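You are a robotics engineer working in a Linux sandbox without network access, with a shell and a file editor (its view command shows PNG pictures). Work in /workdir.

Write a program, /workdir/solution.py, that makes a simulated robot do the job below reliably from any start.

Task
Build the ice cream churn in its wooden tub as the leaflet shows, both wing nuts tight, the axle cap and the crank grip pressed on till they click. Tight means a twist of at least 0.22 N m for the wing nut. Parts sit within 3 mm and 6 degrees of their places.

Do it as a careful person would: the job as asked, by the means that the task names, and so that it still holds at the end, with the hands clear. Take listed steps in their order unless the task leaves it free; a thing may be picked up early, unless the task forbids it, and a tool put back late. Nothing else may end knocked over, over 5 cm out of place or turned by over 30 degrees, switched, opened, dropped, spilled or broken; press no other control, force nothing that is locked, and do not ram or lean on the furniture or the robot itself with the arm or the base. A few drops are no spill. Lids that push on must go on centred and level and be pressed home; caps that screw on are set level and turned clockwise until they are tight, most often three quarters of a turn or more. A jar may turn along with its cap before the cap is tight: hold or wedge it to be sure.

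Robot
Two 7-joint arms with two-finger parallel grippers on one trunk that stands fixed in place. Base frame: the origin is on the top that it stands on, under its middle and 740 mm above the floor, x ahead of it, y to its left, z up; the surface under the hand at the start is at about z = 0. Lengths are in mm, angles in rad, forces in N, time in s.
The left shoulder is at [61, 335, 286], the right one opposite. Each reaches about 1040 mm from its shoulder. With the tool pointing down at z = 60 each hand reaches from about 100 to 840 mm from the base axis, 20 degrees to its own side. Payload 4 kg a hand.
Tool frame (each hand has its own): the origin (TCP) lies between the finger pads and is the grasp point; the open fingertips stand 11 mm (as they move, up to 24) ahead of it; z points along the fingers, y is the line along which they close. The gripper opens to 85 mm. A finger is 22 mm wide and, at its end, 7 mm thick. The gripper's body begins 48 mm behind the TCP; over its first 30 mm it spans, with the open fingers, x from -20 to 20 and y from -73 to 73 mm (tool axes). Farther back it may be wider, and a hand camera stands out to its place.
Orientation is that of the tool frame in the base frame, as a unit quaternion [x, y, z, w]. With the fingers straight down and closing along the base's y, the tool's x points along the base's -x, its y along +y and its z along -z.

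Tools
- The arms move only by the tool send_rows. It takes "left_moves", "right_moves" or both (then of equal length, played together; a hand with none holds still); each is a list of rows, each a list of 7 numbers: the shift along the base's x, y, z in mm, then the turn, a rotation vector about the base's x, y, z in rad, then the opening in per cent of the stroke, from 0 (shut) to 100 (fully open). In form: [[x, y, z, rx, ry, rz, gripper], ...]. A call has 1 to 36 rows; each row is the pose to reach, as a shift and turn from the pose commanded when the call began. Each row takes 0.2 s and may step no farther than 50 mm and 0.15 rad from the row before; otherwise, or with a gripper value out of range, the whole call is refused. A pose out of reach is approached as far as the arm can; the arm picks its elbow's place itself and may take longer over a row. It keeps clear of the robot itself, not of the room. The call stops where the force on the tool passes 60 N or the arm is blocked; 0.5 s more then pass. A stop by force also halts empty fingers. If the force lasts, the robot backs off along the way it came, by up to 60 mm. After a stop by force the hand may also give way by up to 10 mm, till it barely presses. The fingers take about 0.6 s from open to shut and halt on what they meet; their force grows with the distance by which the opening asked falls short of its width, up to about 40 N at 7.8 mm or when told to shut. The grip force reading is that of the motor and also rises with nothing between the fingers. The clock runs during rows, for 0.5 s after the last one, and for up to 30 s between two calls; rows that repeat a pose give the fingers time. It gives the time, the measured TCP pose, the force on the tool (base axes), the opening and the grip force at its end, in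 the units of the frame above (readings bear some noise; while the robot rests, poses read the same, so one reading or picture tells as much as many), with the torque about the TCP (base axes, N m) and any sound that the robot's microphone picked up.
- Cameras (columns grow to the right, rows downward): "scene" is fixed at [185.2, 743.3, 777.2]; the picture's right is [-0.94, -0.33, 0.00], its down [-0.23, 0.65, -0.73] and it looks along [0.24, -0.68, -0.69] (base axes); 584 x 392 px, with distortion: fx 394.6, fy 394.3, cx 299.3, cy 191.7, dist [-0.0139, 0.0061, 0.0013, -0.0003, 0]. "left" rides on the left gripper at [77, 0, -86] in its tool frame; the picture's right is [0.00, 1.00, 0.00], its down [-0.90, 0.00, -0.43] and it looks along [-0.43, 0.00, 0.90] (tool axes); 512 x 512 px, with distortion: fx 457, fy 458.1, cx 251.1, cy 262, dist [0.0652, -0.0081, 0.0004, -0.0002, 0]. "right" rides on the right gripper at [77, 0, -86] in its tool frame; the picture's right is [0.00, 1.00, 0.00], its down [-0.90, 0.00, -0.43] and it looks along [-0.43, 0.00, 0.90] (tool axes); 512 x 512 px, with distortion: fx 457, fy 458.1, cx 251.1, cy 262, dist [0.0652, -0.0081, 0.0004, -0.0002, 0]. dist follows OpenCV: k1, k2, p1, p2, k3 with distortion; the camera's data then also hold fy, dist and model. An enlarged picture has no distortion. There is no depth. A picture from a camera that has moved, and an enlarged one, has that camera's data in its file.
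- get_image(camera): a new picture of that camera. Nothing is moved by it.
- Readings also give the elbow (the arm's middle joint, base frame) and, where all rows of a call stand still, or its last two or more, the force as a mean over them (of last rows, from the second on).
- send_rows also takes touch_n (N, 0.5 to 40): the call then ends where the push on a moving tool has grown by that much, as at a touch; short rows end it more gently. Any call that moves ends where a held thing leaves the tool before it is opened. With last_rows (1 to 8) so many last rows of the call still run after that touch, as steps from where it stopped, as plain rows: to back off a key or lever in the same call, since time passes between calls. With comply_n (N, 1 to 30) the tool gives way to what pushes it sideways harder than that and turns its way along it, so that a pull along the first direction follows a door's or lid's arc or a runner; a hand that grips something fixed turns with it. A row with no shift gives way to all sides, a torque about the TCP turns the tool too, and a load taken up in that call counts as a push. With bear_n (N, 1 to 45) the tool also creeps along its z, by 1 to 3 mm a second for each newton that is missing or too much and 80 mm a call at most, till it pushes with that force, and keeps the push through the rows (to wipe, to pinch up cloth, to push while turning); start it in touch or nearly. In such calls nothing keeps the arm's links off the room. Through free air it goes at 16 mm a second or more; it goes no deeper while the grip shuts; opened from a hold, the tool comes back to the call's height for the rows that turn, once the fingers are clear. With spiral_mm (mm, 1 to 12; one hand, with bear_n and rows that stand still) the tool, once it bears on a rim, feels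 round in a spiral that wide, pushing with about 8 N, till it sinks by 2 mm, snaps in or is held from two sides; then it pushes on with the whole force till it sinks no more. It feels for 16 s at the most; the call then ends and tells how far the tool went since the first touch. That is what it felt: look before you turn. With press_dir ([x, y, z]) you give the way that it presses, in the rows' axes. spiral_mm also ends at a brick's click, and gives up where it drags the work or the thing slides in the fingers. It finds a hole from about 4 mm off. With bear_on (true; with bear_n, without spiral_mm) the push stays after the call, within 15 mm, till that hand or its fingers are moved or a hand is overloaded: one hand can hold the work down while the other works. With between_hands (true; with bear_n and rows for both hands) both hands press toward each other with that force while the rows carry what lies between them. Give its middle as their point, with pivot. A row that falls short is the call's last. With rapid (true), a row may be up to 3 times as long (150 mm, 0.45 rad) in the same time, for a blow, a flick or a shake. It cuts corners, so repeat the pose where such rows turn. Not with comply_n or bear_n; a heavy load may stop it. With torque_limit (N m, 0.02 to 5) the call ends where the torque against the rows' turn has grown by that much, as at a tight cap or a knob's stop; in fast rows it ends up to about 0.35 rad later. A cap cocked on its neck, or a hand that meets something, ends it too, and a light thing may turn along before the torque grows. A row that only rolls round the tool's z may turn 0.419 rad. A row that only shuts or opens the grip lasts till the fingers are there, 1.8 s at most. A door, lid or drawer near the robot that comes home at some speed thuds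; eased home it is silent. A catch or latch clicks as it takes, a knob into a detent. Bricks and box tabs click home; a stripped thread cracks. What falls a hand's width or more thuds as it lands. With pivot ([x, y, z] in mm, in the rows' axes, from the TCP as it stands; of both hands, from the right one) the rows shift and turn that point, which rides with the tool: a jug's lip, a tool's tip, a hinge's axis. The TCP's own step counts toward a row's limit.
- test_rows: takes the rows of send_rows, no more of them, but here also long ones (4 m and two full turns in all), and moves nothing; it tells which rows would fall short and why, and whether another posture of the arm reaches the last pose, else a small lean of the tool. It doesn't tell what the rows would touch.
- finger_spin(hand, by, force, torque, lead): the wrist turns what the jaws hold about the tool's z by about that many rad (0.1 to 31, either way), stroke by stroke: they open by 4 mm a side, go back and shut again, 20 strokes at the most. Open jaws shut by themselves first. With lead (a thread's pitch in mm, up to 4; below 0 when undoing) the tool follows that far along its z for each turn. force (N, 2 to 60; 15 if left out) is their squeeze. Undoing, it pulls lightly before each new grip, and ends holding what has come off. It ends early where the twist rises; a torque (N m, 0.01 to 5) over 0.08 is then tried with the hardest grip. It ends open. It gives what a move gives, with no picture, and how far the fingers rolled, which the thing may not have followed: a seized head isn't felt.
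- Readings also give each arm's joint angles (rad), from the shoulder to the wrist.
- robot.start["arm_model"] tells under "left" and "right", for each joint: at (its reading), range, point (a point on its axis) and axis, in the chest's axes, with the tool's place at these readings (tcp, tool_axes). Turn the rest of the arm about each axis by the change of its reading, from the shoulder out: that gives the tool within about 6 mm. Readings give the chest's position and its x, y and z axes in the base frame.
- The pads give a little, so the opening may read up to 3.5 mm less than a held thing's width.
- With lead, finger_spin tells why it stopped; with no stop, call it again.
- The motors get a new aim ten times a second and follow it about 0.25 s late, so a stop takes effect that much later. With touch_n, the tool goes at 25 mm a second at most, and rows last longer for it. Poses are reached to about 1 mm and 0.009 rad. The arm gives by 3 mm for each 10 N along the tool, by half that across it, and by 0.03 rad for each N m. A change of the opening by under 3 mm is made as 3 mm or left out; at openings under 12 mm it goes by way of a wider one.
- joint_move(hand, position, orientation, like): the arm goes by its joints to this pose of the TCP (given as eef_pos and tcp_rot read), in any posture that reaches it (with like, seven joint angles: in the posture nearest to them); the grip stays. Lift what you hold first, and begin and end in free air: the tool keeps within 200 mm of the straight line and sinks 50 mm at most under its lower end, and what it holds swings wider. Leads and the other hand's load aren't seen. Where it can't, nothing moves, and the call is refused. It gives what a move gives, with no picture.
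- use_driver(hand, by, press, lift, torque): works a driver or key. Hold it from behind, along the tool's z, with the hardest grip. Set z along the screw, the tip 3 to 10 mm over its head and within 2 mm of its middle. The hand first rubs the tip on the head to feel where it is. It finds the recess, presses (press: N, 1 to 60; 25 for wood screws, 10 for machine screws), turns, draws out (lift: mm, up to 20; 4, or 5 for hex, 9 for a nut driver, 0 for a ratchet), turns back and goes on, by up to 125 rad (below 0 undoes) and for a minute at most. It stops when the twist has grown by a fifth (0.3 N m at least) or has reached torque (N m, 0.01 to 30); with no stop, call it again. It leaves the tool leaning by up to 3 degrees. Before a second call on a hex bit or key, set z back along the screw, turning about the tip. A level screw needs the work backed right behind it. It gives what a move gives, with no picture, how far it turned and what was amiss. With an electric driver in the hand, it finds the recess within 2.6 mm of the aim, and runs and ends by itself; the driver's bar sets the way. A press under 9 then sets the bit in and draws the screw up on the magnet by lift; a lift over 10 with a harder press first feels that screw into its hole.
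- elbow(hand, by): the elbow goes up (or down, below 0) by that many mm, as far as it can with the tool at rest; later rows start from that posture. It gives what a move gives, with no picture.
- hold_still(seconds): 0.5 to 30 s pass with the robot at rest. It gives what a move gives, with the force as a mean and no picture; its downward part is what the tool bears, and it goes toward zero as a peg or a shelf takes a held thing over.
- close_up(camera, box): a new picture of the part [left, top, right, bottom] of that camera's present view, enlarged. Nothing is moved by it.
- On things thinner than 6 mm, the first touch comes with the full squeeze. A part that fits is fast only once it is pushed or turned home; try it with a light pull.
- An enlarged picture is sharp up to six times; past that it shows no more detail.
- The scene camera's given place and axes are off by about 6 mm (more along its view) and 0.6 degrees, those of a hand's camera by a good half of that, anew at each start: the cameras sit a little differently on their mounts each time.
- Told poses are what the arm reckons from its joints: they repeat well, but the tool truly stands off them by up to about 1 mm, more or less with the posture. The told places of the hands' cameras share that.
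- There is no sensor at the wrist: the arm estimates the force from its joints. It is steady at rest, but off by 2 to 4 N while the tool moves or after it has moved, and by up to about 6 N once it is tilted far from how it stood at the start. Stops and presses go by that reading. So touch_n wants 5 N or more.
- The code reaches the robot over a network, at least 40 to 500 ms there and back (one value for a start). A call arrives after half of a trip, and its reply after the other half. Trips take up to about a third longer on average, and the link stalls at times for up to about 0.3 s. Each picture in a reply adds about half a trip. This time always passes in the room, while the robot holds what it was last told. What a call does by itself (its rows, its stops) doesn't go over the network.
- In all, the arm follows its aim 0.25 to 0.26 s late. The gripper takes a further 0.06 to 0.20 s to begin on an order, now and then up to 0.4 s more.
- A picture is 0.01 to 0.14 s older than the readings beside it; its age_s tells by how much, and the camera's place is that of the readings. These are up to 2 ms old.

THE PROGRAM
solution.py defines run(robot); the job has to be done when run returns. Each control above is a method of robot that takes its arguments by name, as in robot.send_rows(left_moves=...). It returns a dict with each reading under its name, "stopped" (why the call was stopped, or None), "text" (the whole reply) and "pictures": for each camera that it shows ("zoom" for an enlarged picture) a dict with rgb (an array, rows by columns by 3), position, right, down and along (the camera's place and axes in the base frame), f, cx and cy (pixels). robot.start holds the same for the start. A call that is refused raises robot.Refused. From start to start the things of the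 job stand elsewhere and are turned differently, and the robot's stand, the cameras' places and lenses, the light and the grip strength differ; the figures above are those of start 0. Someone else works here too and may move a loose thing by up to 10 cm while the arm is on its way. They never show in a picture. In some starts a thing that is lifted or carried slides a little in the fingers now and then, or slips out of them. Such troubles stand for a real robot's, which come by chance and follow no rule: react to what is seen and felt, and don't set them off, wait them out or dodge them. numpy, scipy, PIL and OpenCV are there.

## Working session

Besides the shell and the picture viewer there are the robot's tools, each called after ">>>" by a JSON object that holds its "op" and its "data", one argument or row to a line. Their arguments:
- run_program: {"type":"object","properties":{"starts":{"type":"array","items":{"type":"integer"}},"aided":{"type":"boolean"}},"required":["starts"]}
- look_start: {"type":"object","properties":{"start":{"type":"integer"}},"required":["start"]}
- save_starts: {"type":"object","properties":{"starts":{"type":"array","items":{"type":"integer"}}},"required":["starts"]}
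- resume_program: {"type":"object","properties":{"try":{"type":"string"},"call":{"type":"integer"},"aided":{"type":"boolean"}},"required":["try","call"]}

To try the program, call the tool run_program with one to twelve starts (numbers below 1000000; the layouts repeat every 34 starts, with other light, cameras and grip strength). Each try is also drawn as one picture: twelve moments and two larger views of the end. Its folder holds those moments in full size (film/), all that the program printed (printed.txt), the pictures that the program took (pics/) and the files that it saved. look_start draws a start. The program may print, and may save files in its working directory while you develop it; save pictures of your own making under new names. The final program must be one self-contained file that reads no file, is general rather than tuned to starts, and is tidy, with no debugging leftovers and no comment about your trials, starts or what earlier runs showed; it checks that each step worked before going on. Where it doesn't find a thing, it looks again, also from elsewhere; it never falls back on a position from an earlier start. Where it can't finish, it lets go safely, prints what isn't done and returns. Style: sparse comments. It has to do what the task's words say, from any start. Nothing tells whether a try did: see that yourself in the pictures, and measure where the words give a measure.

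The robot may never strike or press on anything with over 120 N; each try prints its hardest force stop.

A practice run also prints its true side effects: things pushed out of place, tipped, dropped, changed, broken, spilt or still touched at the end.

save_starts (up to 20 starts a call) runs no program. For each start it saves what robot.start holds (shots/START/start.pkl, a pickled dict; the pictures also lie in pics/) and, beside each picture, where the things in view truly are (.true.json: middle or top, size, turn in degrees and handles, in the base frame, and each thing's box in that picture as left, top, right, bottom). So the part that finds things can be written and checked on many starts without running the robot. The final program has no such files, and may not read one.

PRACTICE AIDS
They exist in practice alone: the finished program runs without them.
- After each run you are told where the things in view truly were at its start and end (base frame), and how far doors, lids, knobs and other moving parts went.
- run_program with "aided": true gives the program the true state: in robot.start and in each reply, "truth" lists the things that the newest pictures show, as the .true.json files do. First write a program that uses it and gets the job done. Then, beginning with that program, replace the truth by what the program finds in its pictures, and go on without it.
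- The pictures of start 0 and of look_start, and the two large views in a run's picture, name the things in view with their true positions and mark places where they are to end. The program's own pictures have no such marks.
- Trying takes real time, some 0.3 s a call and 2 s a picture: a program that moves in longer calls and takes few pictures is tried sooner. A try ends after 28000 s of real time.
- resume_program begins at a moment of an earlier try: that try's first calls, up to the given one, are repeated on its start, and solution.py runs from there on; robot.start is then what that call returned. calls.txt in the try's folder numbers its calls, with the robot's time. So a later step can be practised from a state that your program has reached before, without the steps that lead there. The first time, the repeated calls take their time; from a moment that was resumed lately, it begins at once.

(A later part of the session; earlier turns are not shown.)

View /workdir/pics/m.png

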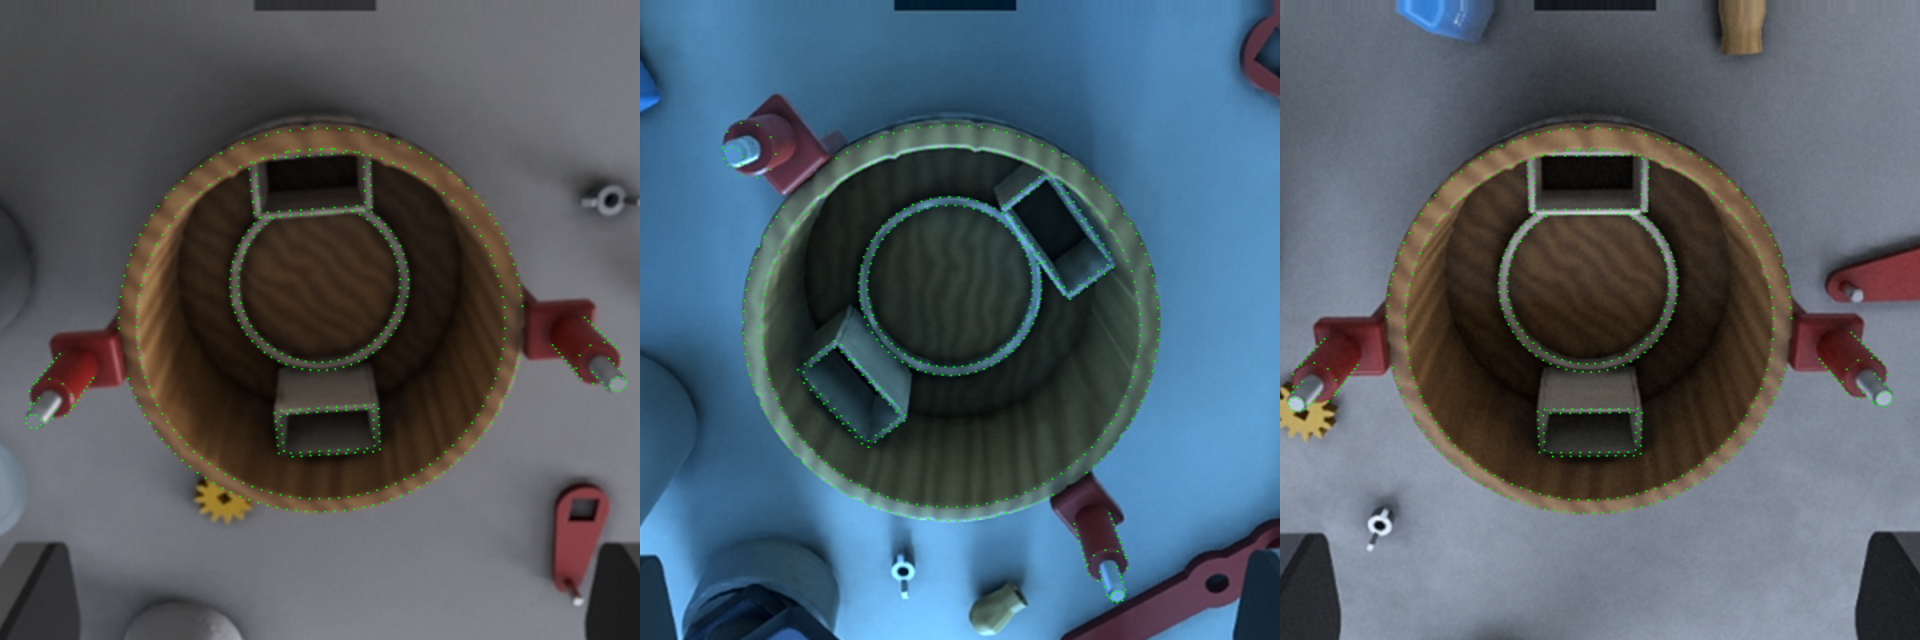

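```bash
cd /workdir; ls dev; wc -l dev/p*.py; cat dev/build.sh; cat dev/p1_base.py dev/p2_shape.py
```

```text
# Notes (dev)
Leaflet order: 1 tub; 2 two freezer blocks into pockets (tall pocket at tub +y, low one at -y); 3 can into ring; 4 paddle (blades along bridge);
5 cover; 6 bridge (axle pin on tub +x side, i.e. right when tall pocket is at back); 7 two wing nuts; 8 bush (small end down); 9 small gear (square);
10 large gear (square hub up); 11 crank (points outward, tub +x); 12 wooden grip (round end up) on crank pin + axle cap.
shots/0..33 saved. dev/layout.py truth(s). No gcc/matplotlib/torch. 2 CPUs.
build.sh
d_aid.py
d_data.py
d_fit.py
d_sift.py
e1.py
e2.py
fake.py
layout.py
mount0.pkl
mount0b.pkl
p1_base.py
p2_shape.py
p3_parts.py
p4_view.py
p5_arm.py
p6_rig.py
stats.py
t.py
t2.py
t3.py
u.py
x0.py
x1.py
  121 dev/p1_base.py
  141 dev/p2_shape.py
  162 dev/p3_parts.py
  261 dev/p4_view.py
   55 dev/p5_arm.py
  216 dev/p6_rig.py
  956 total
#!/bin/bash
# usage: dev/build.sh [extra files appended]
cd /workdir; cat dev/p[0-9]*.py "$@" > solution.py; python3 -m py_compile solution.py && wc -l solution.py
"""Builds the ice cream churn in its tub, in the order of the leaflet.

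Lengths are in mm and angles in rad; poses are 4 x 4 matrices.
"""
import functools
import itertools

import cv2
import numpy as np
from scipy.ndimage import median_filter
from scipy.spatial import cKDTree
from scipy.spatial.distance import cdist
from scipy.spatial.transform import Rotation

PI = np.pi
X, Y, Z = np.eye(3)
HANDS = ("left", "right")


class Trouble(Exception):
    """A step did not work out."""


# ---------------------------------------------------------------- geometry

def unit(v):
    v = np.asarray(v, float)
    return v / np.maximum(np.linalg.norm(v, axis=-1, keepdims=True), 1e-12)


def norm(v):
    return float(np.linalg.norm(v))


def wrap(angle, period=2 * PI):
    return (angle + period / 2) % period - period / 2


def pose(at=(0, 0, 0), rot=None):
    T = np.eye(4)
    T[:3, 3] = at
    if rot is not None:
        T[:3, :3] = rot
    return T


def shift(x=0.0, y=0.0, z=0.0):
    return pose((x, y, z))


def turn(vector):
    return pose(rot=cv2.Rodrigues(np.asarray(vector, float))[0])


def flat(x, y, yaw, z=0.0):
    return shift(x, y, z) @ turn(Z * yaw)


def about(point, vector):
    return pose(point) @ turn(vector) @ pose(-np.asarray(point))


def nudge(step):
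    return pose(step[:3]) @ turn(step[3:])


def inv(T):
    return pose(-T[:3, :3].T @ T[:3, 3], T[:3, :3].T)


def apply(T, points):
    return np.asarray(points, float) @ T[:3, :3].T + T[:3, 3]


def rotvec(T):
    return Rotation.from_matrix(T[:3, :3]).as_rotvec()


def heading(v):
    return float(np.arctan2(v[1], v[0]))


def yaw_of(T):
    return heading(T[:3, 0])


def way(angle):
    return np.array([np.cos(angle), np.sin(angle), 0.0])


def angle_between(a, b):
    return float(np.arctan2(norm(np.cross(a, b)), np.dot(a, b)))


def swing(a, b):
    """The shortest turn that takes direction a to b, as a rotation vector."""
    return unit(np.cross(a, b)) * angle_between(a, b)


def circle(r, at=(0, 0), first=0.0, last=2 * PI):
    a = np.linspace(first, last, 49)
    return np.c_[at[0] + r * np.cos(a), at[1] + r * np.sin(a)]


def rectangle(width, depth, at=(0, 0)):
    return np.array([[1, -1], [1, 1], [-1, 1], [-1, -1]]) * (width / 2, depth / 2) + at



def spaced(path, step):
    """Evenly spaced points along a polyline, and its direction at each."""
    legs = np.diff(path, axis=0)
    ends = np.cumsum(np.linalg.norm(legs, axis=1))
    count = max(16, int(ends[-1] / step / 4) * 4)
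    along = (np.arange(count) + 0.5) * ends[-1] / count
    k = np.searchsorted(ends, along)
    return path[k + 1] - unit(legs[k]) * (ends[k] - along)[:, None], unit(legs[k])


def raised(points, z):
    return np.c_[points, np.full(len(points), z)]

# ---------------------------------------------------------------- shapes

class Raster:
    """A plane figure, slightly shrunk, for quick inside tests."""

    def __init__(self, outline, holes=(), cell=0.25):
        self.low, self.cell = outline.min(0) - 1.0, cell
        size = ((outline.max(0) + 1.0 - self.low) / cell).astype(int) + 1
        mask = np.zeros(size[::-1], np.uint8)
        for ring, value in [(outline, 1)] + [(h, 0) for h in holes]:
            cv2.fillPoly(mask, [np.round((ring - self.low) / cell).astype(np.int32)], value)
        self.mask = cv2.erode(mask, np.ones((3, 3), np.uint8)) > 0

    def holds(self, u, v):
        i = np.clip((u - self.low[0]) / self.cell + 0.5, 0, self.mask.shape[1] - 1).astype(int)
        j = np.clip((v - self.low[1]) / self.cell + 0.5, 0, self.mask.shape[0] - 1).astype(int)
        return self.mask[j, i]


class Shape:
    """The solids of a part and the edges that a camera can see of it.

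    An edge sample is a row: point, tangent, way out of the material, group.
    """

    def __init__(self, step):
        self.step = step
        self.edges = np.zeros((0, 10))
        self.walls = np.zeros((0, 7))
        self.solids = []
        self.skin = np.zeros((0, 3))
        self.groups = 0

    def outline(self, ring, z, frame=np.eye(4), hole=False):
        """Adds an anticlockwise outline at height z."""
        p, t = spaced(np.r_[ring, ring[:1]], self.step)
        t = raised(t, 0) @ frame[:3, :3].T
        self.add_edges(apply(frame, raised(p, z)), t, np.cross(t, frame[:3, 2]) * (-1 if hole else 1))
        return self

    def line(self, a, b, out):
        a, b = np.array(a, float), np.array(b, float)
        count = max(2, int(norm(b - a) / self.step))
        p = a + np.outer((np.arange(count) + 0.5) / count, b - a)
        self.add_edges(p, np.tile(unit(b - a), (count, 1)), np.tile(unit(out), (count, 1)))
        return self

    def add_edges(self, p, t, out):
        self.edges = np.r_[self.edges, np.c_[p, t, out, np.full(len(p), self.groups)]]
        self.groups += 1

    def prism(self, ring, z0, z1, holes=(), faces="tb", frame=np.eye(4)):
        """Adds an upright prism, with the edges of its top, bottom or vertical corners."""
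        raster, back = Raster(ring, holes), inv(frame)

        def solid(p):
            q = apply(back, p)
            return raster.holds(q[..., 0], q[..., 1]) & (q[..., 2] > z0 + 0.3) & (q[..., 2] < z1 - 0.3)

        self.solids.append(solid)
        rim = np.r_[ring, spaced(np.r_[ring, ring[:1]], 1.5 * self.step)[0]]
        skin = [raised(rim, z) for z in np.linspace(z0, z1, int((z1 - z0) / self.step / 1.5) + 2)]
        grid = np.mgrid[tuple(map(slice, ring.min(0), ring.max(0), [2 * self.step] * 2))].reshape(2, -1).T
        skin.append(raised(grid[raster.holds(*grid.T)], z1))
        self.skin = np.r_[self.skin, apply(frame, np.concatenate(skin))]
        for face, z in (("b", z0), ("t", z1)):
            if face in faces:
                self.outline(ring, z, frame)
                for hole in holes:
                    self.outline(hole, z, frame, hole=True)
        if "v" in faces:
            for p in ring:
                out = frame[:3, :2] @ (p - ring.mean(0))
                self.line(apply(frame, [*p, z0]), apply(frame, [*p, z1]), out)
        return self

    def lathe(self, profile, rings=(), at=(0, 0), walls=None):
        """Adds a turned solid; its (r, z) profile runs up the outside and down the inside."""
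        profile = np.array(profile, float)
        raster = Raster(np.where(profile * (1, 0) + (0, 1) > 0, profile, -1.0))
        self.solids.append(lambda p: raster.holds(np.hypot(p[..., 0] - at[0], p[..., 1] - at[1]), p[..., 2]))
        for r, z in np.r_[profile, spaced(profile, 1.5 * self.step)[0]]:
            self.skin = np.r_[self.skin, raised(spaced(circle(r + 0.01, at), 1.5 * self.step)[0], z)]
        for r, z in profile[list(rings)]:
            self.outline(circle(r, at), z, hole=r < profile[abs(profile[:, 1] - z) < 0.1, 0].max())
        for k, (a, b) in enumerate(zip(profile, profile[1:])):
            if b[1] - a[1] > 1.5 and a[0] > 0 and (walls is None or k in walls):
                count = max(1, round(norm(b - a) / self.step))
                for s in (np.arange(count) + 0.5) / count:
                    row = [*at, *(a + s * (b - a)), *unit(b - a), self.groups]
                    self.walls = np.r_[self.walls, [row]]
                self.groups += 1
        return self

    def box(self):
        return np.array([self.skin.min(0), self.skin.max(0)])

    def tree(self):
        return cKDTree(self.skin)

    def sparse(self):
        """A few points that are spread over the whole surface."""
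        picked, apart = [], np.full(len(self.skin), np.inf)
        while apart.max() > 5 and len(picked) < 150:
            picked.append(self.skin[apart.argmax()])
            apart = np.minimum(apart, np.linalg.norm(self.skin - picked[-1], axis=1))
        return np.array(picked)

    def samples(self, eye):
        """All edge samples, with the contours of turned solids as seen from the eye."""
        x, y, r, z, dr, dz, group = self.walls.T
        dx, dy = eye[0] - x, eye[1] - y
        cos = (r + dr / dz * (eye[2] - z)) / np.maximum(np.hypot(dx, dy), 1e-6)
        rows = [self.edges]
        for side in (1, -1):
            a = np.arctan2(dy, dx) + side * np.arccos(np.clip(cos, -1, 1))
            c, s = np.cos(a), np.sin(a)
            contour = np.c_[x + r * c, y + r * s, z, dr * c, dr * s, dz, c, s, 0 * c, group]
            rows.append(contour[abs(cos) < 0.9])
        return np.concatenate(rows)

    def hides(self, points, eye):
        """Which points have this shape between them and the eye."""
        low, high = self.box
        ray = unit(eye - points) + 1e-9
        a, b = (low - points) / ray, (high - points) / ray
        near, far = np.maximum(np.minimum(a, b).max(1), 0.8), np.maximum(a, b).min(1)
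        hit = np.flatnonzero(near < far)
        hidden = np.zeros(len(points), bool)
        if len(hit):
            count = int(np.clip((far - near)[hit].max() / 0.8, 2, 120))
            s = near[hit, None] + (far - near)[hit, None] * np.linspace(0, 1, count) ** 1.5
            p = points[hit, None] + ray[hit, None] * s[..., None]
            for solid in self.solids:
                hidden[hit] |= solid(p).any(1)
        return hidden
```

```bash
cd /workdir; cat dev/p3_parts.py
```

```text
def cogs(teeth, root, tip, phase=0.0):
    tooth = np.array([(root, -2.0), (tip - 2.7, -2.0), (tip, -0.8), (tip, 0.8), (tip - 2.7, 2.0), (root, 2.0)])
    return np.concatenate([tooth @ turn(Z * 2 * PI * (k + phase) / teeth)[:2, :2].T for k in range(teeth)])


def rounded(width, depth, r):
    middles = rectangle(width - 2 * r, depth - 2 * r)
    return np.concatenate([circle(r, m, (k - 1) * PI / 2, k * PI / 2)[::12] for k, m in enumerate(middles)])


def make_block():
    s = Shape(2.5).prism(rounded(48, 22, 2.5), 0, 124, faces="b").outline(rounded(47, 21, 2.5), 124.3)
    for p in rectangle(46.8, 20.8):
        s.line((*p, 3), (*p, 122), (*np.sign(p), 0))
    return s.lathe([(0, 125), (7, 125), (7, 130.3), (6.3, 131), (0, 131)], rings=(2,))


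def make_can():
    s = Shape(3.0).lathe([(0, 0), (46, 0), (46, 127.5), (44.8, 127.5), (44.8, 2), (0, 2)], rings=(1,))
    return s.outline(circle(45.4), 128)


def make_paddle():
    s = Shape(2.0).prism(rectangle(7, 7), 161, 171, faces="tv")
    s.lathe([(0, 10), (5, 10), (5, 161), (0, 161)], rings=(2,))
    s.prism(rectangle(80, 6), 0, 7, faces="t").prism(rectangle(5, 80), 0, 6, faces="t")
    for side in (1, -1):
        s.prism(rectangle(5, 5, (37.5 * side, 0)), 7, 104, faces="tv")
        for z in (30, 62, 94):
            s.prism(rectangle(30, 8, (20 * side, 0)), z - 4, z + 4, faces="")
    return s


def make_cover():
    profile = [(41, 0), (44, 0), (44, 6), (49, 6), (49, 9), (14, 9), (14, 21), (6.1, 21), (6.1, 6), (41, 6)]
    return Shape(2.0).lathe(profile, rings=(3, 4, 5, 6, 7), walls=(5,))


def make_bridge():
    half = np.r_[circle(20, (48, 0), 0.927, PI - 0.927)[::8], circle(22, (0, 0), 0.814, PI - 0.814)[::6]]
    back = (half * (1, -1))[::-1]
    ring = np.r_[circle(16, (112, 0), -PI / 2, PI / 2)[::2], half, circle(16, (-112, 0), PI / 2, 1.5 * PI)[::2], back]
    s = Shape(2.5).prism(ring, 0, 10, [circle(4.6, (112, 0)), circle(4.6, (-112, 0)), circle(8.3)])
    s.lathe([(0, 10), (11, 10), (11, 18), (0, 18)], rings=(2,), at=(48, 0))
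    return s.lathe([(0, 18), (5, 18), (5, 50), (4, 51), (0, 51)], rings=(2, 3), at=(48, 0))


def make_nut():
    s = Shape(1.0).lathe([(4.2, 0), (8, 0), (8, 10.8), (4.2, 10.8)], rings=(0, 1, 2, 3))
    wing = np.array([(7, 2), (17, 8), (19, 18), (13, 18), (7, 10)], float)
    for side in (0, PI):
        s.prism(wing, -2, 2, faces="tbv", frame=turn(Z * side) @ turn(X * PI / 2))
    return s


def make_bush():
    return Shape(1.0).lathe([(5.4, 0), (7.8, 0), (7.8, 10), (12.5, 10), (12.5, 18), (5.4, 18)], rings=(0, 1, 3, 4, 5))


def make_small_gear():
    return Shape(1.2).prism(cogs(12, 14.2, 20.5), 0, 10, [rectangle(7.8, 7.8)])


def make_large_gear():
    s = Shape(1.5).prism(cogs(20, 26.2, 32.5, 0.5), 0, 10, [circle(5.6)])
    s.lathe([(5.6, 10), (15, 10), (15, 14), (5.6, 14)], rings=(2,))
    return s.prism(rectangle(18, 18), 14, 22, [circle(5.6)], "tv")


def make_crank():
    ring = np.r_[circle(10, (62, 0), -1.44, 1.44)[::2], circle(18, (0, 0), 1.44, 2 * PI - 1.44)[::2]]
    s = Shape(1.5).prism(ring, 0, 8, [rectangle(19.1, 19.1)])
    return s.lathe([(0, 8), (4, 8), (4, 29), (3, 30), (0, 30)], rings=(3,), at=(62, 0))


def make_cap():
    return Shape(1.0).lathe([(5, 0), (11, 0), (11, 14), (9, 16), (0, 16), (0, 12), (5, 12)], rings=(1, 2))


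def make_grip():
    profile = [(4.3, 0), (10.5, 0), (9.5, 10), (13.5, 29), (13.2, 32), (9, 39), (0, 40), (0, 22), (4.3, 22)]
    return Shape(1.2).lathe(profile, rings=(0, 1, 5))


def make_tub():
    s = Shape(2.5)
    s.lathe([(0, 0), (90, 0), (93, 114), (85, 114), (82, 12), (0, 12)], rings=(2, 3), walls=())
    s.lathe([(51.4, 12), (51.4, 22), (48, 22), (46.8, 20.3), (46.8, 12)], rings=(1, 3), walls=())
    for side in (1, -1):
        at = (0, 66 * side)
        s.prism(rectangle(56.4, 29, at), 12, 74.9, [rectangle(50.6, 24.3, at)], "t")
        at = (112 * side, 0)
        s.prism(rectangle(32, 26, (108 * side, 0)), 108, 120, faces="")
        s.lathe([(0, 120), (9, 120), (9, 159), (8, 160), (0, 160)], rings=(2,), at=at)
        s.lathe([(0, 160), (4, 160), (4, 178.5), (3, 180), (0, 180)], rings=(3,), at=at, walls=(1,))
    return s


def make_leaflet():
    board = shift(0, -97, 11) @ turn(X * PI / 3)
    s = Shape(8.0).prism(rectangle(420, 297, (0, 148.5)), -6, 0, faces="t", frame=board)
    return s.prism(rectangle(420, 193), 0, 4, faces="")


def make_finger():
    profile = np.array([(0, 0), (0, -70), (28, -70), (26, -45), (12, -20), (8, 0)], float)
    return Shape(4.0).prism(profile, -12, 12, faces="", frame=pose(rot=np.c_[Y, Z, X]))


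class Kind:
    """A sort of part.

    period: the turn that maps it onto itself, 0 if it is round; guise: a turn that nearly does.
    blob: the width and the height of its patch in a picture from above.
    holds: the middle of the pinch, the heading of the closing line, the width there,
    and how far the fingertips go past that middle.
    tones: its colour against the table, each with how far it may stray.
    """

    def __init__(self, name, shape, period, blob, holds=(), guise=None, **tones):
        self.name, self.shape, self.period, self.blob, self.holds = name, shape, period, blob, holds
        self.tones = {"red": (0.01, 0.06), "blue": (-0.02, 0.07), **tones}
        self.turns = [turn(Z * a) for a in np.arange(0, 6.28, period or PI / 12)]
        self.guises = [turn(Z * a) for a in np.arange(guise, period - 0.01, guise)] if guise else []


RED = dict(red=(0.85, 0.25), blue=(-0.05, 0.15))
TUB = Kind("tub", make_tub(), PI, (170, 70), bright=(-0.6, 0.5), red=(0.19, 0.08), blue=(-0.23, 0.1))
LEAFLET = Kind("leaflet", make_leaflet(), 2 * PI, (300, 130), busy=(1, 0.4))
BLOCK = Kind("freezer block", make_block(), PI, (45, 85), [((0, 0, 116), PI / 2, 22, 9), ((0, 0, 116), 0, 48, 9)],
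             red=(-0.5, 0.2), blue=(0.3, 0.13))
CAN = Kind("cream can", make_can(), 0, (90, 110), [((45.4, 0, 116), 0, 2, 12)], bright=(-0.8, 0.45))
PADDLE = Kind("paddle", make_paddle(), PI, (70, 60), [((0, 0, 148), a * PI / 4, 10, 13) for a in range(4)], PI / 2,
              busy=(1, 0.4))
COVER = Kind("cover", make_cover(), 0, (95, 9), [((0, 0, 16), 0, 28, 5.2)],
             bright=(0.03, 0.25), red=(-0.1, 0.04), blue=(0.03, 0.04))
BRIDGE = Kind("bridge", make_bridge(), 2 * PI, (130, 10), [((0, 0, 5), PI / 2, 44, 3.3)], PI, **RED)
NUT = Kind("wing nut", make_nut(), PI, (22, 9), [((0, 0, 13), 0, 38, 9)], busy=(1, 0.4))
BUSH = Kind("bush", make_bush(), 0, (25, 15), [((0, 0, 14), 0, 25, 2.5)], red=(0.22, 0.12), blue=(-0.7, 0.3))
SMALL_GEAR = Kind("small gear", make_small_gear(), PI / 2, (38, 9), [((0, 0, 5), a * PI / 12, 40, 3.3) for a in (1, 3, 5)],
                  PI / 6, red=(0.21, 0.1), blue=(-0.9, 0.3))
LARGE_GEAR = Kind("large gear", make_large_gear(), PI / 2, (60, 11), [((0, 0, 18), 0, 18, 2.8)], PI / 10,
                  bright=(0.35, 0.4), blue=(-0.08, 0.12), busy=(1, 0.5))
CRANK = Kind("crank", make_crank(), 2 * PI, (55, 8), [((0, 0, 4), PI / 2, 36, 2.4)], **RED)
CAP = Kind("axle cap", make_cap(), 0, (22, 12), [((0, 0, 9), 0, 22, 5)], bright=(-0.95, 0.3))
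GRIP = Kind("crank grip", make_grip(), 0, (30, 14), [((0, 0, 28), 0, 27, 9)], red=(0.19, 0.07), blue=(-0.33, 0.09))
PARTS = (BLOCK, BLOCK, CAN, PADDLE, COVER, BRIDGE, NUT, NUT, BUSH, SMALL_GEAR, LARGE_GEAR, CRANK, GRIP, CAP)
FINGER = make_finger()


class Thing:
    """One part, with its pose where that is known."""

    def __init__(self, kind):
        self.kind, self.shape, self.name = kind, kind.shape, kind.name
        self.T = None
        self.built = False

    @property
    def middle(self):
        return apply(self.T, self.shape.box.mean(0))
```

```bash
cd /workdir; cat dev/p4_view.py
```

```text
# ---------------------------------------------------------------- pictures

class Camera:
    """What a pinhole camera at pose T can see past the things that block it."""

    def __init__(self, T, f, centre, size, blockers):
        self.T, self.f, self.centre, self.size, self.blockers = T, f, np.array(centre), np.array(size), blockers

    @property
    def eye(self):
        return self.T[:3, 3]

    def depth(self, points):
        return (points - self.eye) @ self.T[:3, 2]

    def project(self, points):
        q = (points - self.eye) @ self.T[:3, :3]
        return self.centre + self.f * q[..., :2] / np.maximum(q[..., 2:], 1.0)

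    def inside(self, uv, margin=6):
        return ((uv > margin) & (uv < self.size - 1 - margin)).all(-1)

    def on_plane(self, uv, z):
        uv = np.asarray(uv, float)
        ray = np.concatenate([(uv - self.centre) / self.f, np.ones_like(uv[..., :1])], -1) @ self.T[:3, :3].T
        return self.eye + ray * ((z - self.eye[2]) / np.minimum(ray[..., 2:], -0.02))

    def scale(self, point):
        """Pixels per mm at a point."""
        return self.f / max(self.depth(point), 1.0)

    def sees(self, points, others=()):
        seen = self.inside(self.project(points))
        for shape, T in [*self.blockers, *others]:
            back = inv(T)
            seen[seen] = ~shape.hides(apply(back, points[seen]), apply(back, self.eye))
        return seen

    def edges_of(self, shape, T, others=(), most=1000):
        """The edge samples of a shape at pose T that should be in sight."""
        rows = shape.samples(apply(inv(T), self.eye))
        rows = rows[::len(rows) // most + 1]
        p = apply(T, rows[:, :3])
        across = np.linalg.norm(np.cross(rows[:, 3:6] @ T[:3, :3].T, unit(p - self.eye)), axis=1)
        return rows[self.sees(p, [(shape, T), *others]) & (across > 0.3)]

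    def trace(self, rows, T):
        """Pixels of edge samples, and the normals of the edges there."""
        p = apply(T, rows[:, :3])
        uv = self.project(p)
        t = unit(self.project(p + 0.1 * rows[:, 3:6] @ T[:3, :3].T) - uv)
        return uv, np.c_[t[:, 1], -t[:, 0]]


class View(Camera):
    """A picture without distortion, and the camera that took it."""

    def __init__(self, picture, T, blockers):
        self.rgb = picture["rgb"]
        super().__init__(T, picture["f"], (picture["cx"], picture["cy"]), self.rgb.shape[1::-1], blockers)
        if "dist" in picture:
            lens, plain = (np.array([[self.f, 0, self.centre[0]], [0, fy, self.centre[1]], [0, 0, 1]])
                           for fy in (picture["fy"], self.f))
            dist = np.array(picture["dist"], float)
            maps = cv2.initUndistortRectifyMap(lens, dist, None, plain, self.rgb.shape[1::-1], cv2.CV_32FC1)
            self.rgb = cv2.remap(self.rgb, *maps, cv2.INTER_CUBIC, borderMode=cv2.BORDER_REPLICATE)
        self.log = cv2.GaussianBlur(np.log(self.rgb.astype(np.float32) + 20), (0, 0), 0.8)
        gx, gy = (cv2.Sobel(self.log, cv2.CV_32F, *d, scale=1 / 8) for d in ((1, 0), (0, 1)))
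        a, b, c = (gx * gx).sum(2), (gy * gy).sum(2), (gx * gy).sum(2)
        self.energy = a + b
        self.faint = float(np.clip(3 * np.sqrt(np.percentile(self.energy, 35)), 0.012, 0.04))
        self.fields = {0: np.dstack([a - b, 2 * c]) / (self.energy + self.faint ** 2)[..., None]}

    def tones(self):
        """How much brighter, redder, bluer and busier than the bare table each pixel is."""
        r, g, b = self.log.transpose(2, 0, 1)
        tones = np.dstack([(r + g + b) / 3, r - g, b - g])
        small = cv2.resize(tones, (48, 48), interpolation=cv2.INTER_AREA)
        usual = np.median(small[:36].reshape(-1, 3), 0)
        table = np.clip(median_filter(small, (17, 17, 1)), usual - (0.35, 0.06, 0.06), usual + (0.35, 0.06, 0.06))
        bright, red, blue = np.float32(tones - cv2.resize(cv2.blur(table, (5, 5)), r.shape[::-1])).transpose(2, 0, 1)
        busy = cv2.GaussianBlur(self.energy / (self.energy + 0.04 ** 2), (0, 0), 1.5)
        return dict(bright=np.clip(bright, -0.95, 0.35), red=red, blue=blue, busy=busy)

    def pick(self, image, uv):
        uv = uv.astype(np.float32)
        return cv2.remap(image, uv[..., 0], uv[..., 1], cv2.INTER_LINEAR, borderMode=cv2.BORDER_REPLICATE)

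    def find_edges(self, uv, normal, reach):
        """Offset to the clearest edge near each pixel along its normal, and that edge's strength."""
        s = np.arange(-np.ceil(reach) - 2, np.ceil(reach) + 2.1, 0.5)
        line = uv[:, None] + normal[:, None] * s[:, None]
        side = np.c_[-normal[:, 1], normal[:, 0]][:, None]
        colour = sum(self.pick(self.log, line + k * side) for k in (-1.5, 0, 1.5)) / 3
        slope = np.linalg.norm(colour[:, 4:] - colour[:, :-4], axis=2) / 2
        s = s[3:-3]
        before, here, after = slope[:, :-2], slope[:, 1:-1], slope[:, 2:]
        merit = np.sqrt(here) * np.exp(-0.5 * (s / (0.7 * reach)) ** 2) * ((here >= before) & (here > after))
        k = merit.argmax(1)
        i = np.arange(len(k))
        bend = np.minimum(before[i, k] - 2 * here[i, k] + after[i, k], -1e-9)
        offset = s[k] + np.clip(0.25 * (before[i, k] - after[i, k]) / bend, -0.5, 0.5)
        return offset, here[i, k] * (merit[i, k] > 0)

    def measure(self, rows, T, reach):
        """For each edge sample: its place, the shift that moves it across its edge, its miss and its weight."""
        p = apply(T, rows[:, :3])
        uv, normal = self.trace(rows, T)
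        scale = self.scale(p.mean(0))
        offset, strength = self.find_edges(uv, normal, max(reach * scale, 1.5))
        slope = np.stack([((self.project(p + 0.01 * e) - uv) * normal).sum(1) / 0.01 for e in np.eye(3)], 1)
        weight = strength ** 2 / (strength ** 2 + self.faint ** 2) * self.inside(uv)
        return p, slope / scale, offset / scale, weight

    def field(self, blur):
        """Edge direction at each pixel (as the doubled angle), faint edges counting less."""
        blur = max(0.5, round(2 * blur) / 2)
        if blur not in self.fields:
            self.fields[blur] = cv2.GaussianBlur(self.fields[0], (0, 0), blur)
        return self.fields[blur]

    def agreement(self, uv, normal, blur):
        """How well the picture has edges at these pixels with these normals, from -1 to 1."""
        found = self.pick(self.field(blur), uv)
        doubled = np.c_[normal[:, 0] ** 2 - normal[:, 1] ** 2, 2 * normal[:, 0] * normal[:, 1]]
        return (found * doubled).sum(2).mean(1)

    def score(self, shape, T, others=()):
        rows = self.edges_of(shape, T, others)
        if len(rows) < 12:
            return 0.0
        uv, normal = self.trace(rows, T)
        return float(self.agreement(uv[None], normal, 0.15 * self.scale(T[:3, 3]))[0])


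def twist_columns(frame, points, slope):
    """How the misses change with a small shift and turn in the given frame."""
    local = slope @ frame[:3, :3]
    return np.c_[local, np.cross(apply(inv(frame), points), local)]


def robust_step(A, miss, weight, sigma, state, reach):
    """A least-squares step that ignores outliers and is drawn toward a zero state."""
    step, prior = np.zeros(len(sigma)), 1 / np.maximum(sigma, 1e-7) ** 2
    for width in (2, 1, 0.5, 0.35):
        w = weight / (1 + ((miss - A @ step) / (width * reach)) ** 2) ** 2
        step = np.linalg.solve(A.T @ (A * w[:, None]) + np.diag(prior), A.T @ (w * miss) - prior * state)
    return step


def refine(view, shape, T, sigma, reach=3.0, others=(), frame=None):
    """Fits a pose to the edges in a picture; sigma tells how free it is in the frame's six ways."""
    frame = pose(T[:3, 3]) if frame is None else frame
    state, fitted, rows = np.zeros(6), T, None
    for k, span in enumerate(np.geomspace(reach, max(0.6, 1.2 / view.scale(T[:3, 3])), 6)):
        rows = view.edges_of(shape, fitted, others) if k % 3 == 0 else rows
        if len(rows) < 12:
            return T
        p, slope, miss, weight = view.measure(rows, fitted, span)
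        weight *= EDGE_TRUST / len(rows)
        state += robust_step(twist_columns(frame, p, slope), miss, weight, np.array(sigma, float), state, span)
        fitted = frame @ nudge(state) @ inv(frame) @ T
    return fitted


def calibrate(views, told, shape, T, others):
    """A camera's true pose on its mount, and a thing's pose, from several pictures of it."""
    count = len(views)
    sigma = np.r_[ON_TABLE, [4] * 3, [0.008] * 3, [0.15] * 3 * count]
    state, frame = np.zeros(len(sigma)), pose(T[:3, 3])
    fitted = T
    for span in (6, 5, 4, 3, 2, 1.5, 1, 0.8, 0.8):
        blocks = []
        for k, view in enumerate(views):
            p, slope, miss, weight = view.measure(view.edges_of(shape, fitted, others), fitted, span)
            jitter = np.kron(np.eye(count)[k], -slope)
            columns = np.c_[twist_columns(frame, p, slope), -twist_columns(view.T, p, slope), jitter]
            blocks.append((columns, miss, weight * 10 * EDGE_TRUST / len(p)))
        state += robust_step(*map(np.concatenate, zip(*blocks)), sigma, state, span)
        fitted, mount = frame @ nudge(state[:6]) @ inv(frame) @ T, nudge(state[6:12])
        for view, camera, jitter in zip(views, told, state[12:].reshape(-1, 3)):
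            view.T = pose(jitter) @ camera @ mount
    return mount, fitted


def best_shift(view, shape, T, radius, step):
    """Slides a pose over the table to where the picture's edges agree best with it."""
    rows = view.edges_of(shape, T, most=170)
    if len(rows) < 15:
        return -1.0, T
    span = np.arange(-radius, radius + step / 2, step)
    shifts = raised([p for p in itertools.product(span, span) if norm(p) < radius + step / 2], 0)
    uv = view.project(apply(T, rows[:, :3]) + shifts[:, None])
    scores = view.agreement(uv, view.trace(rows, T)[1], 0.5 * step * view.scale(T[:3, 3]))
    return scores.max() * len(rows) / (len(rows) + 10), pose(shifts[scores.argmax()]) @ T


def search(view, shape, rest, period, centre, radius, others=()):
    """The best fit of a shape that rests near a point, turned any way about the upright."""
    middle = apply(rest, shape.sparse.mean(0)) * (1, 1, 0)
    extent = np.linalg.norm((apply(rest, shape.sparse) - middle)[:, :2], axis=1).max()
    finest = max(0.8, 1.3 / view.scale(centre))
    step = max(radius / 5, finest)
    yaws = np.linspace(0, period, int(period * extent / step / 2) + 1, endpoint=False)
    poses = [flat(*centre[:2], yaw) @ pose(-middle) @ rest for yaw in yaws]
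    found = [best_shift(view, shape, T, radius, step) for T in poses]
    while step > 1.5 * finest:
        radius, step = step, max(step / 2.5, finest)
        yaws = np.array([0, -2, 2][:3 if period else 1]) * step / extent
        poses = [T for _, T in sorted(found, key=lambda f: -f[0])[:4]]
        poses = [about(apply(T, shape.sparse.mean(0)), Z * yaw) @ T for T in poses for yaw in yaws]
        found = [best_shift(view, shape, T, radius, step) for T in poses]
    poses = [T for _, T in sorted(found, key=lambda f: -f[0])[:2]]
    poses = [refine(view, shape, T, (20, 20, 0, 0, 0, bool(period)), 2 * step, others) for T in poses]
    return max(((view.score(shape, T, others), T) for T in poses), key=lambda f: f[0])


def patches(view, kind, free, most):
    """Places on the table where the picture has a patch of this kind's colour and size."""
    like = np.exp(-0.5 * sum(((view.tones[name] - tone) / spread) ** 2 for name, (tone, spread) in kind.tones.items())) * free
    width, height = kind.blob
    sigma = 0.3 * width * view.scale(view.on_plane(np.array(like.shape) / 2, height))
    shrink = max(1, int(sigma / 2.5))
    like = cv2.resize(like, None, fx=1 / shrink, fy=1 / shrink, interpolation=cv2.INTER_AREA)
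    inner, outer = (cv2.GaussianBlur(like, (0, 0), k * sigma / shrink) for k in (1, 2.2))
    if width < 35:
        r = int(3 * sigma / shrink) + 1
        outer = (outer + cv2.dilate(inner, cv2.circle(np.zeros((2 * r + 1,) * 2, np.uint8), (r, r), r, 1))) / 2
    response = inner - outer
    j, i = np.nonzero((response == cv2.dilate(response, np.ones((7, 7)))) & (response > 0.03))
    order = np.argsort(-response[j, i])[:most]
    return view.on_plane((np.c_[i, j][order] + 0.5) * shrink - 0.5, height)


def uncovered(view, scenery, balls):
    """The pixels that show neither the fingers nor any of these things and balls."""
    free = np.ones(view.rgb.shape[:2], np.uint8)
    for ball in balls[view.depth(balls[:, :3]) > 2 * balls[:, 3]]:
        u, v = view.project(ball[:3])
        cv2.circle(free, (int(u), int(v)), int(0.85 * ball[3] * view.scale(ball[:3])), 0, -1)
    for shape, T in [*view.blockers, *scenery]:
        points = apply(T, shape.sparse)
        if view.depth(points).min() > 5:
            hull = cv2.convexHull(np.clip(view.project(points), -5000, 5000).astype(np.int32))
            cv2.fillConvexPoly(free, hull, 0)
    return cv2.erode(free, np.ones((5, 5), np.uint8))


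def locate(view, kind, rest, centre, radius, others=()):
    """The score and pose of a part that rests near a point."""
    upright = abs(rest[2, 2]) > 0.99
    score, T = search(view, kind.shape, rest, kind.period if upright else 2 * PI, centre, radius, others)
    guises = [refine(view, kind.shape, T @ guise, ON_TABLE, 2.0, others) for guise in kind.guises if upright]
    score, T = max([(score, T)] + [(view.score(kind.shape, T, others), T) for T in guises], key=lambda f: f[0])
    return score * min(1.0, 1.25 * view.sees(apply(T, kind.shape.sparse), others).mean()), T


EDGE_TRUST = 300.0
ON_TABLE = (20, 20, 0, 0, 0, 1)
```

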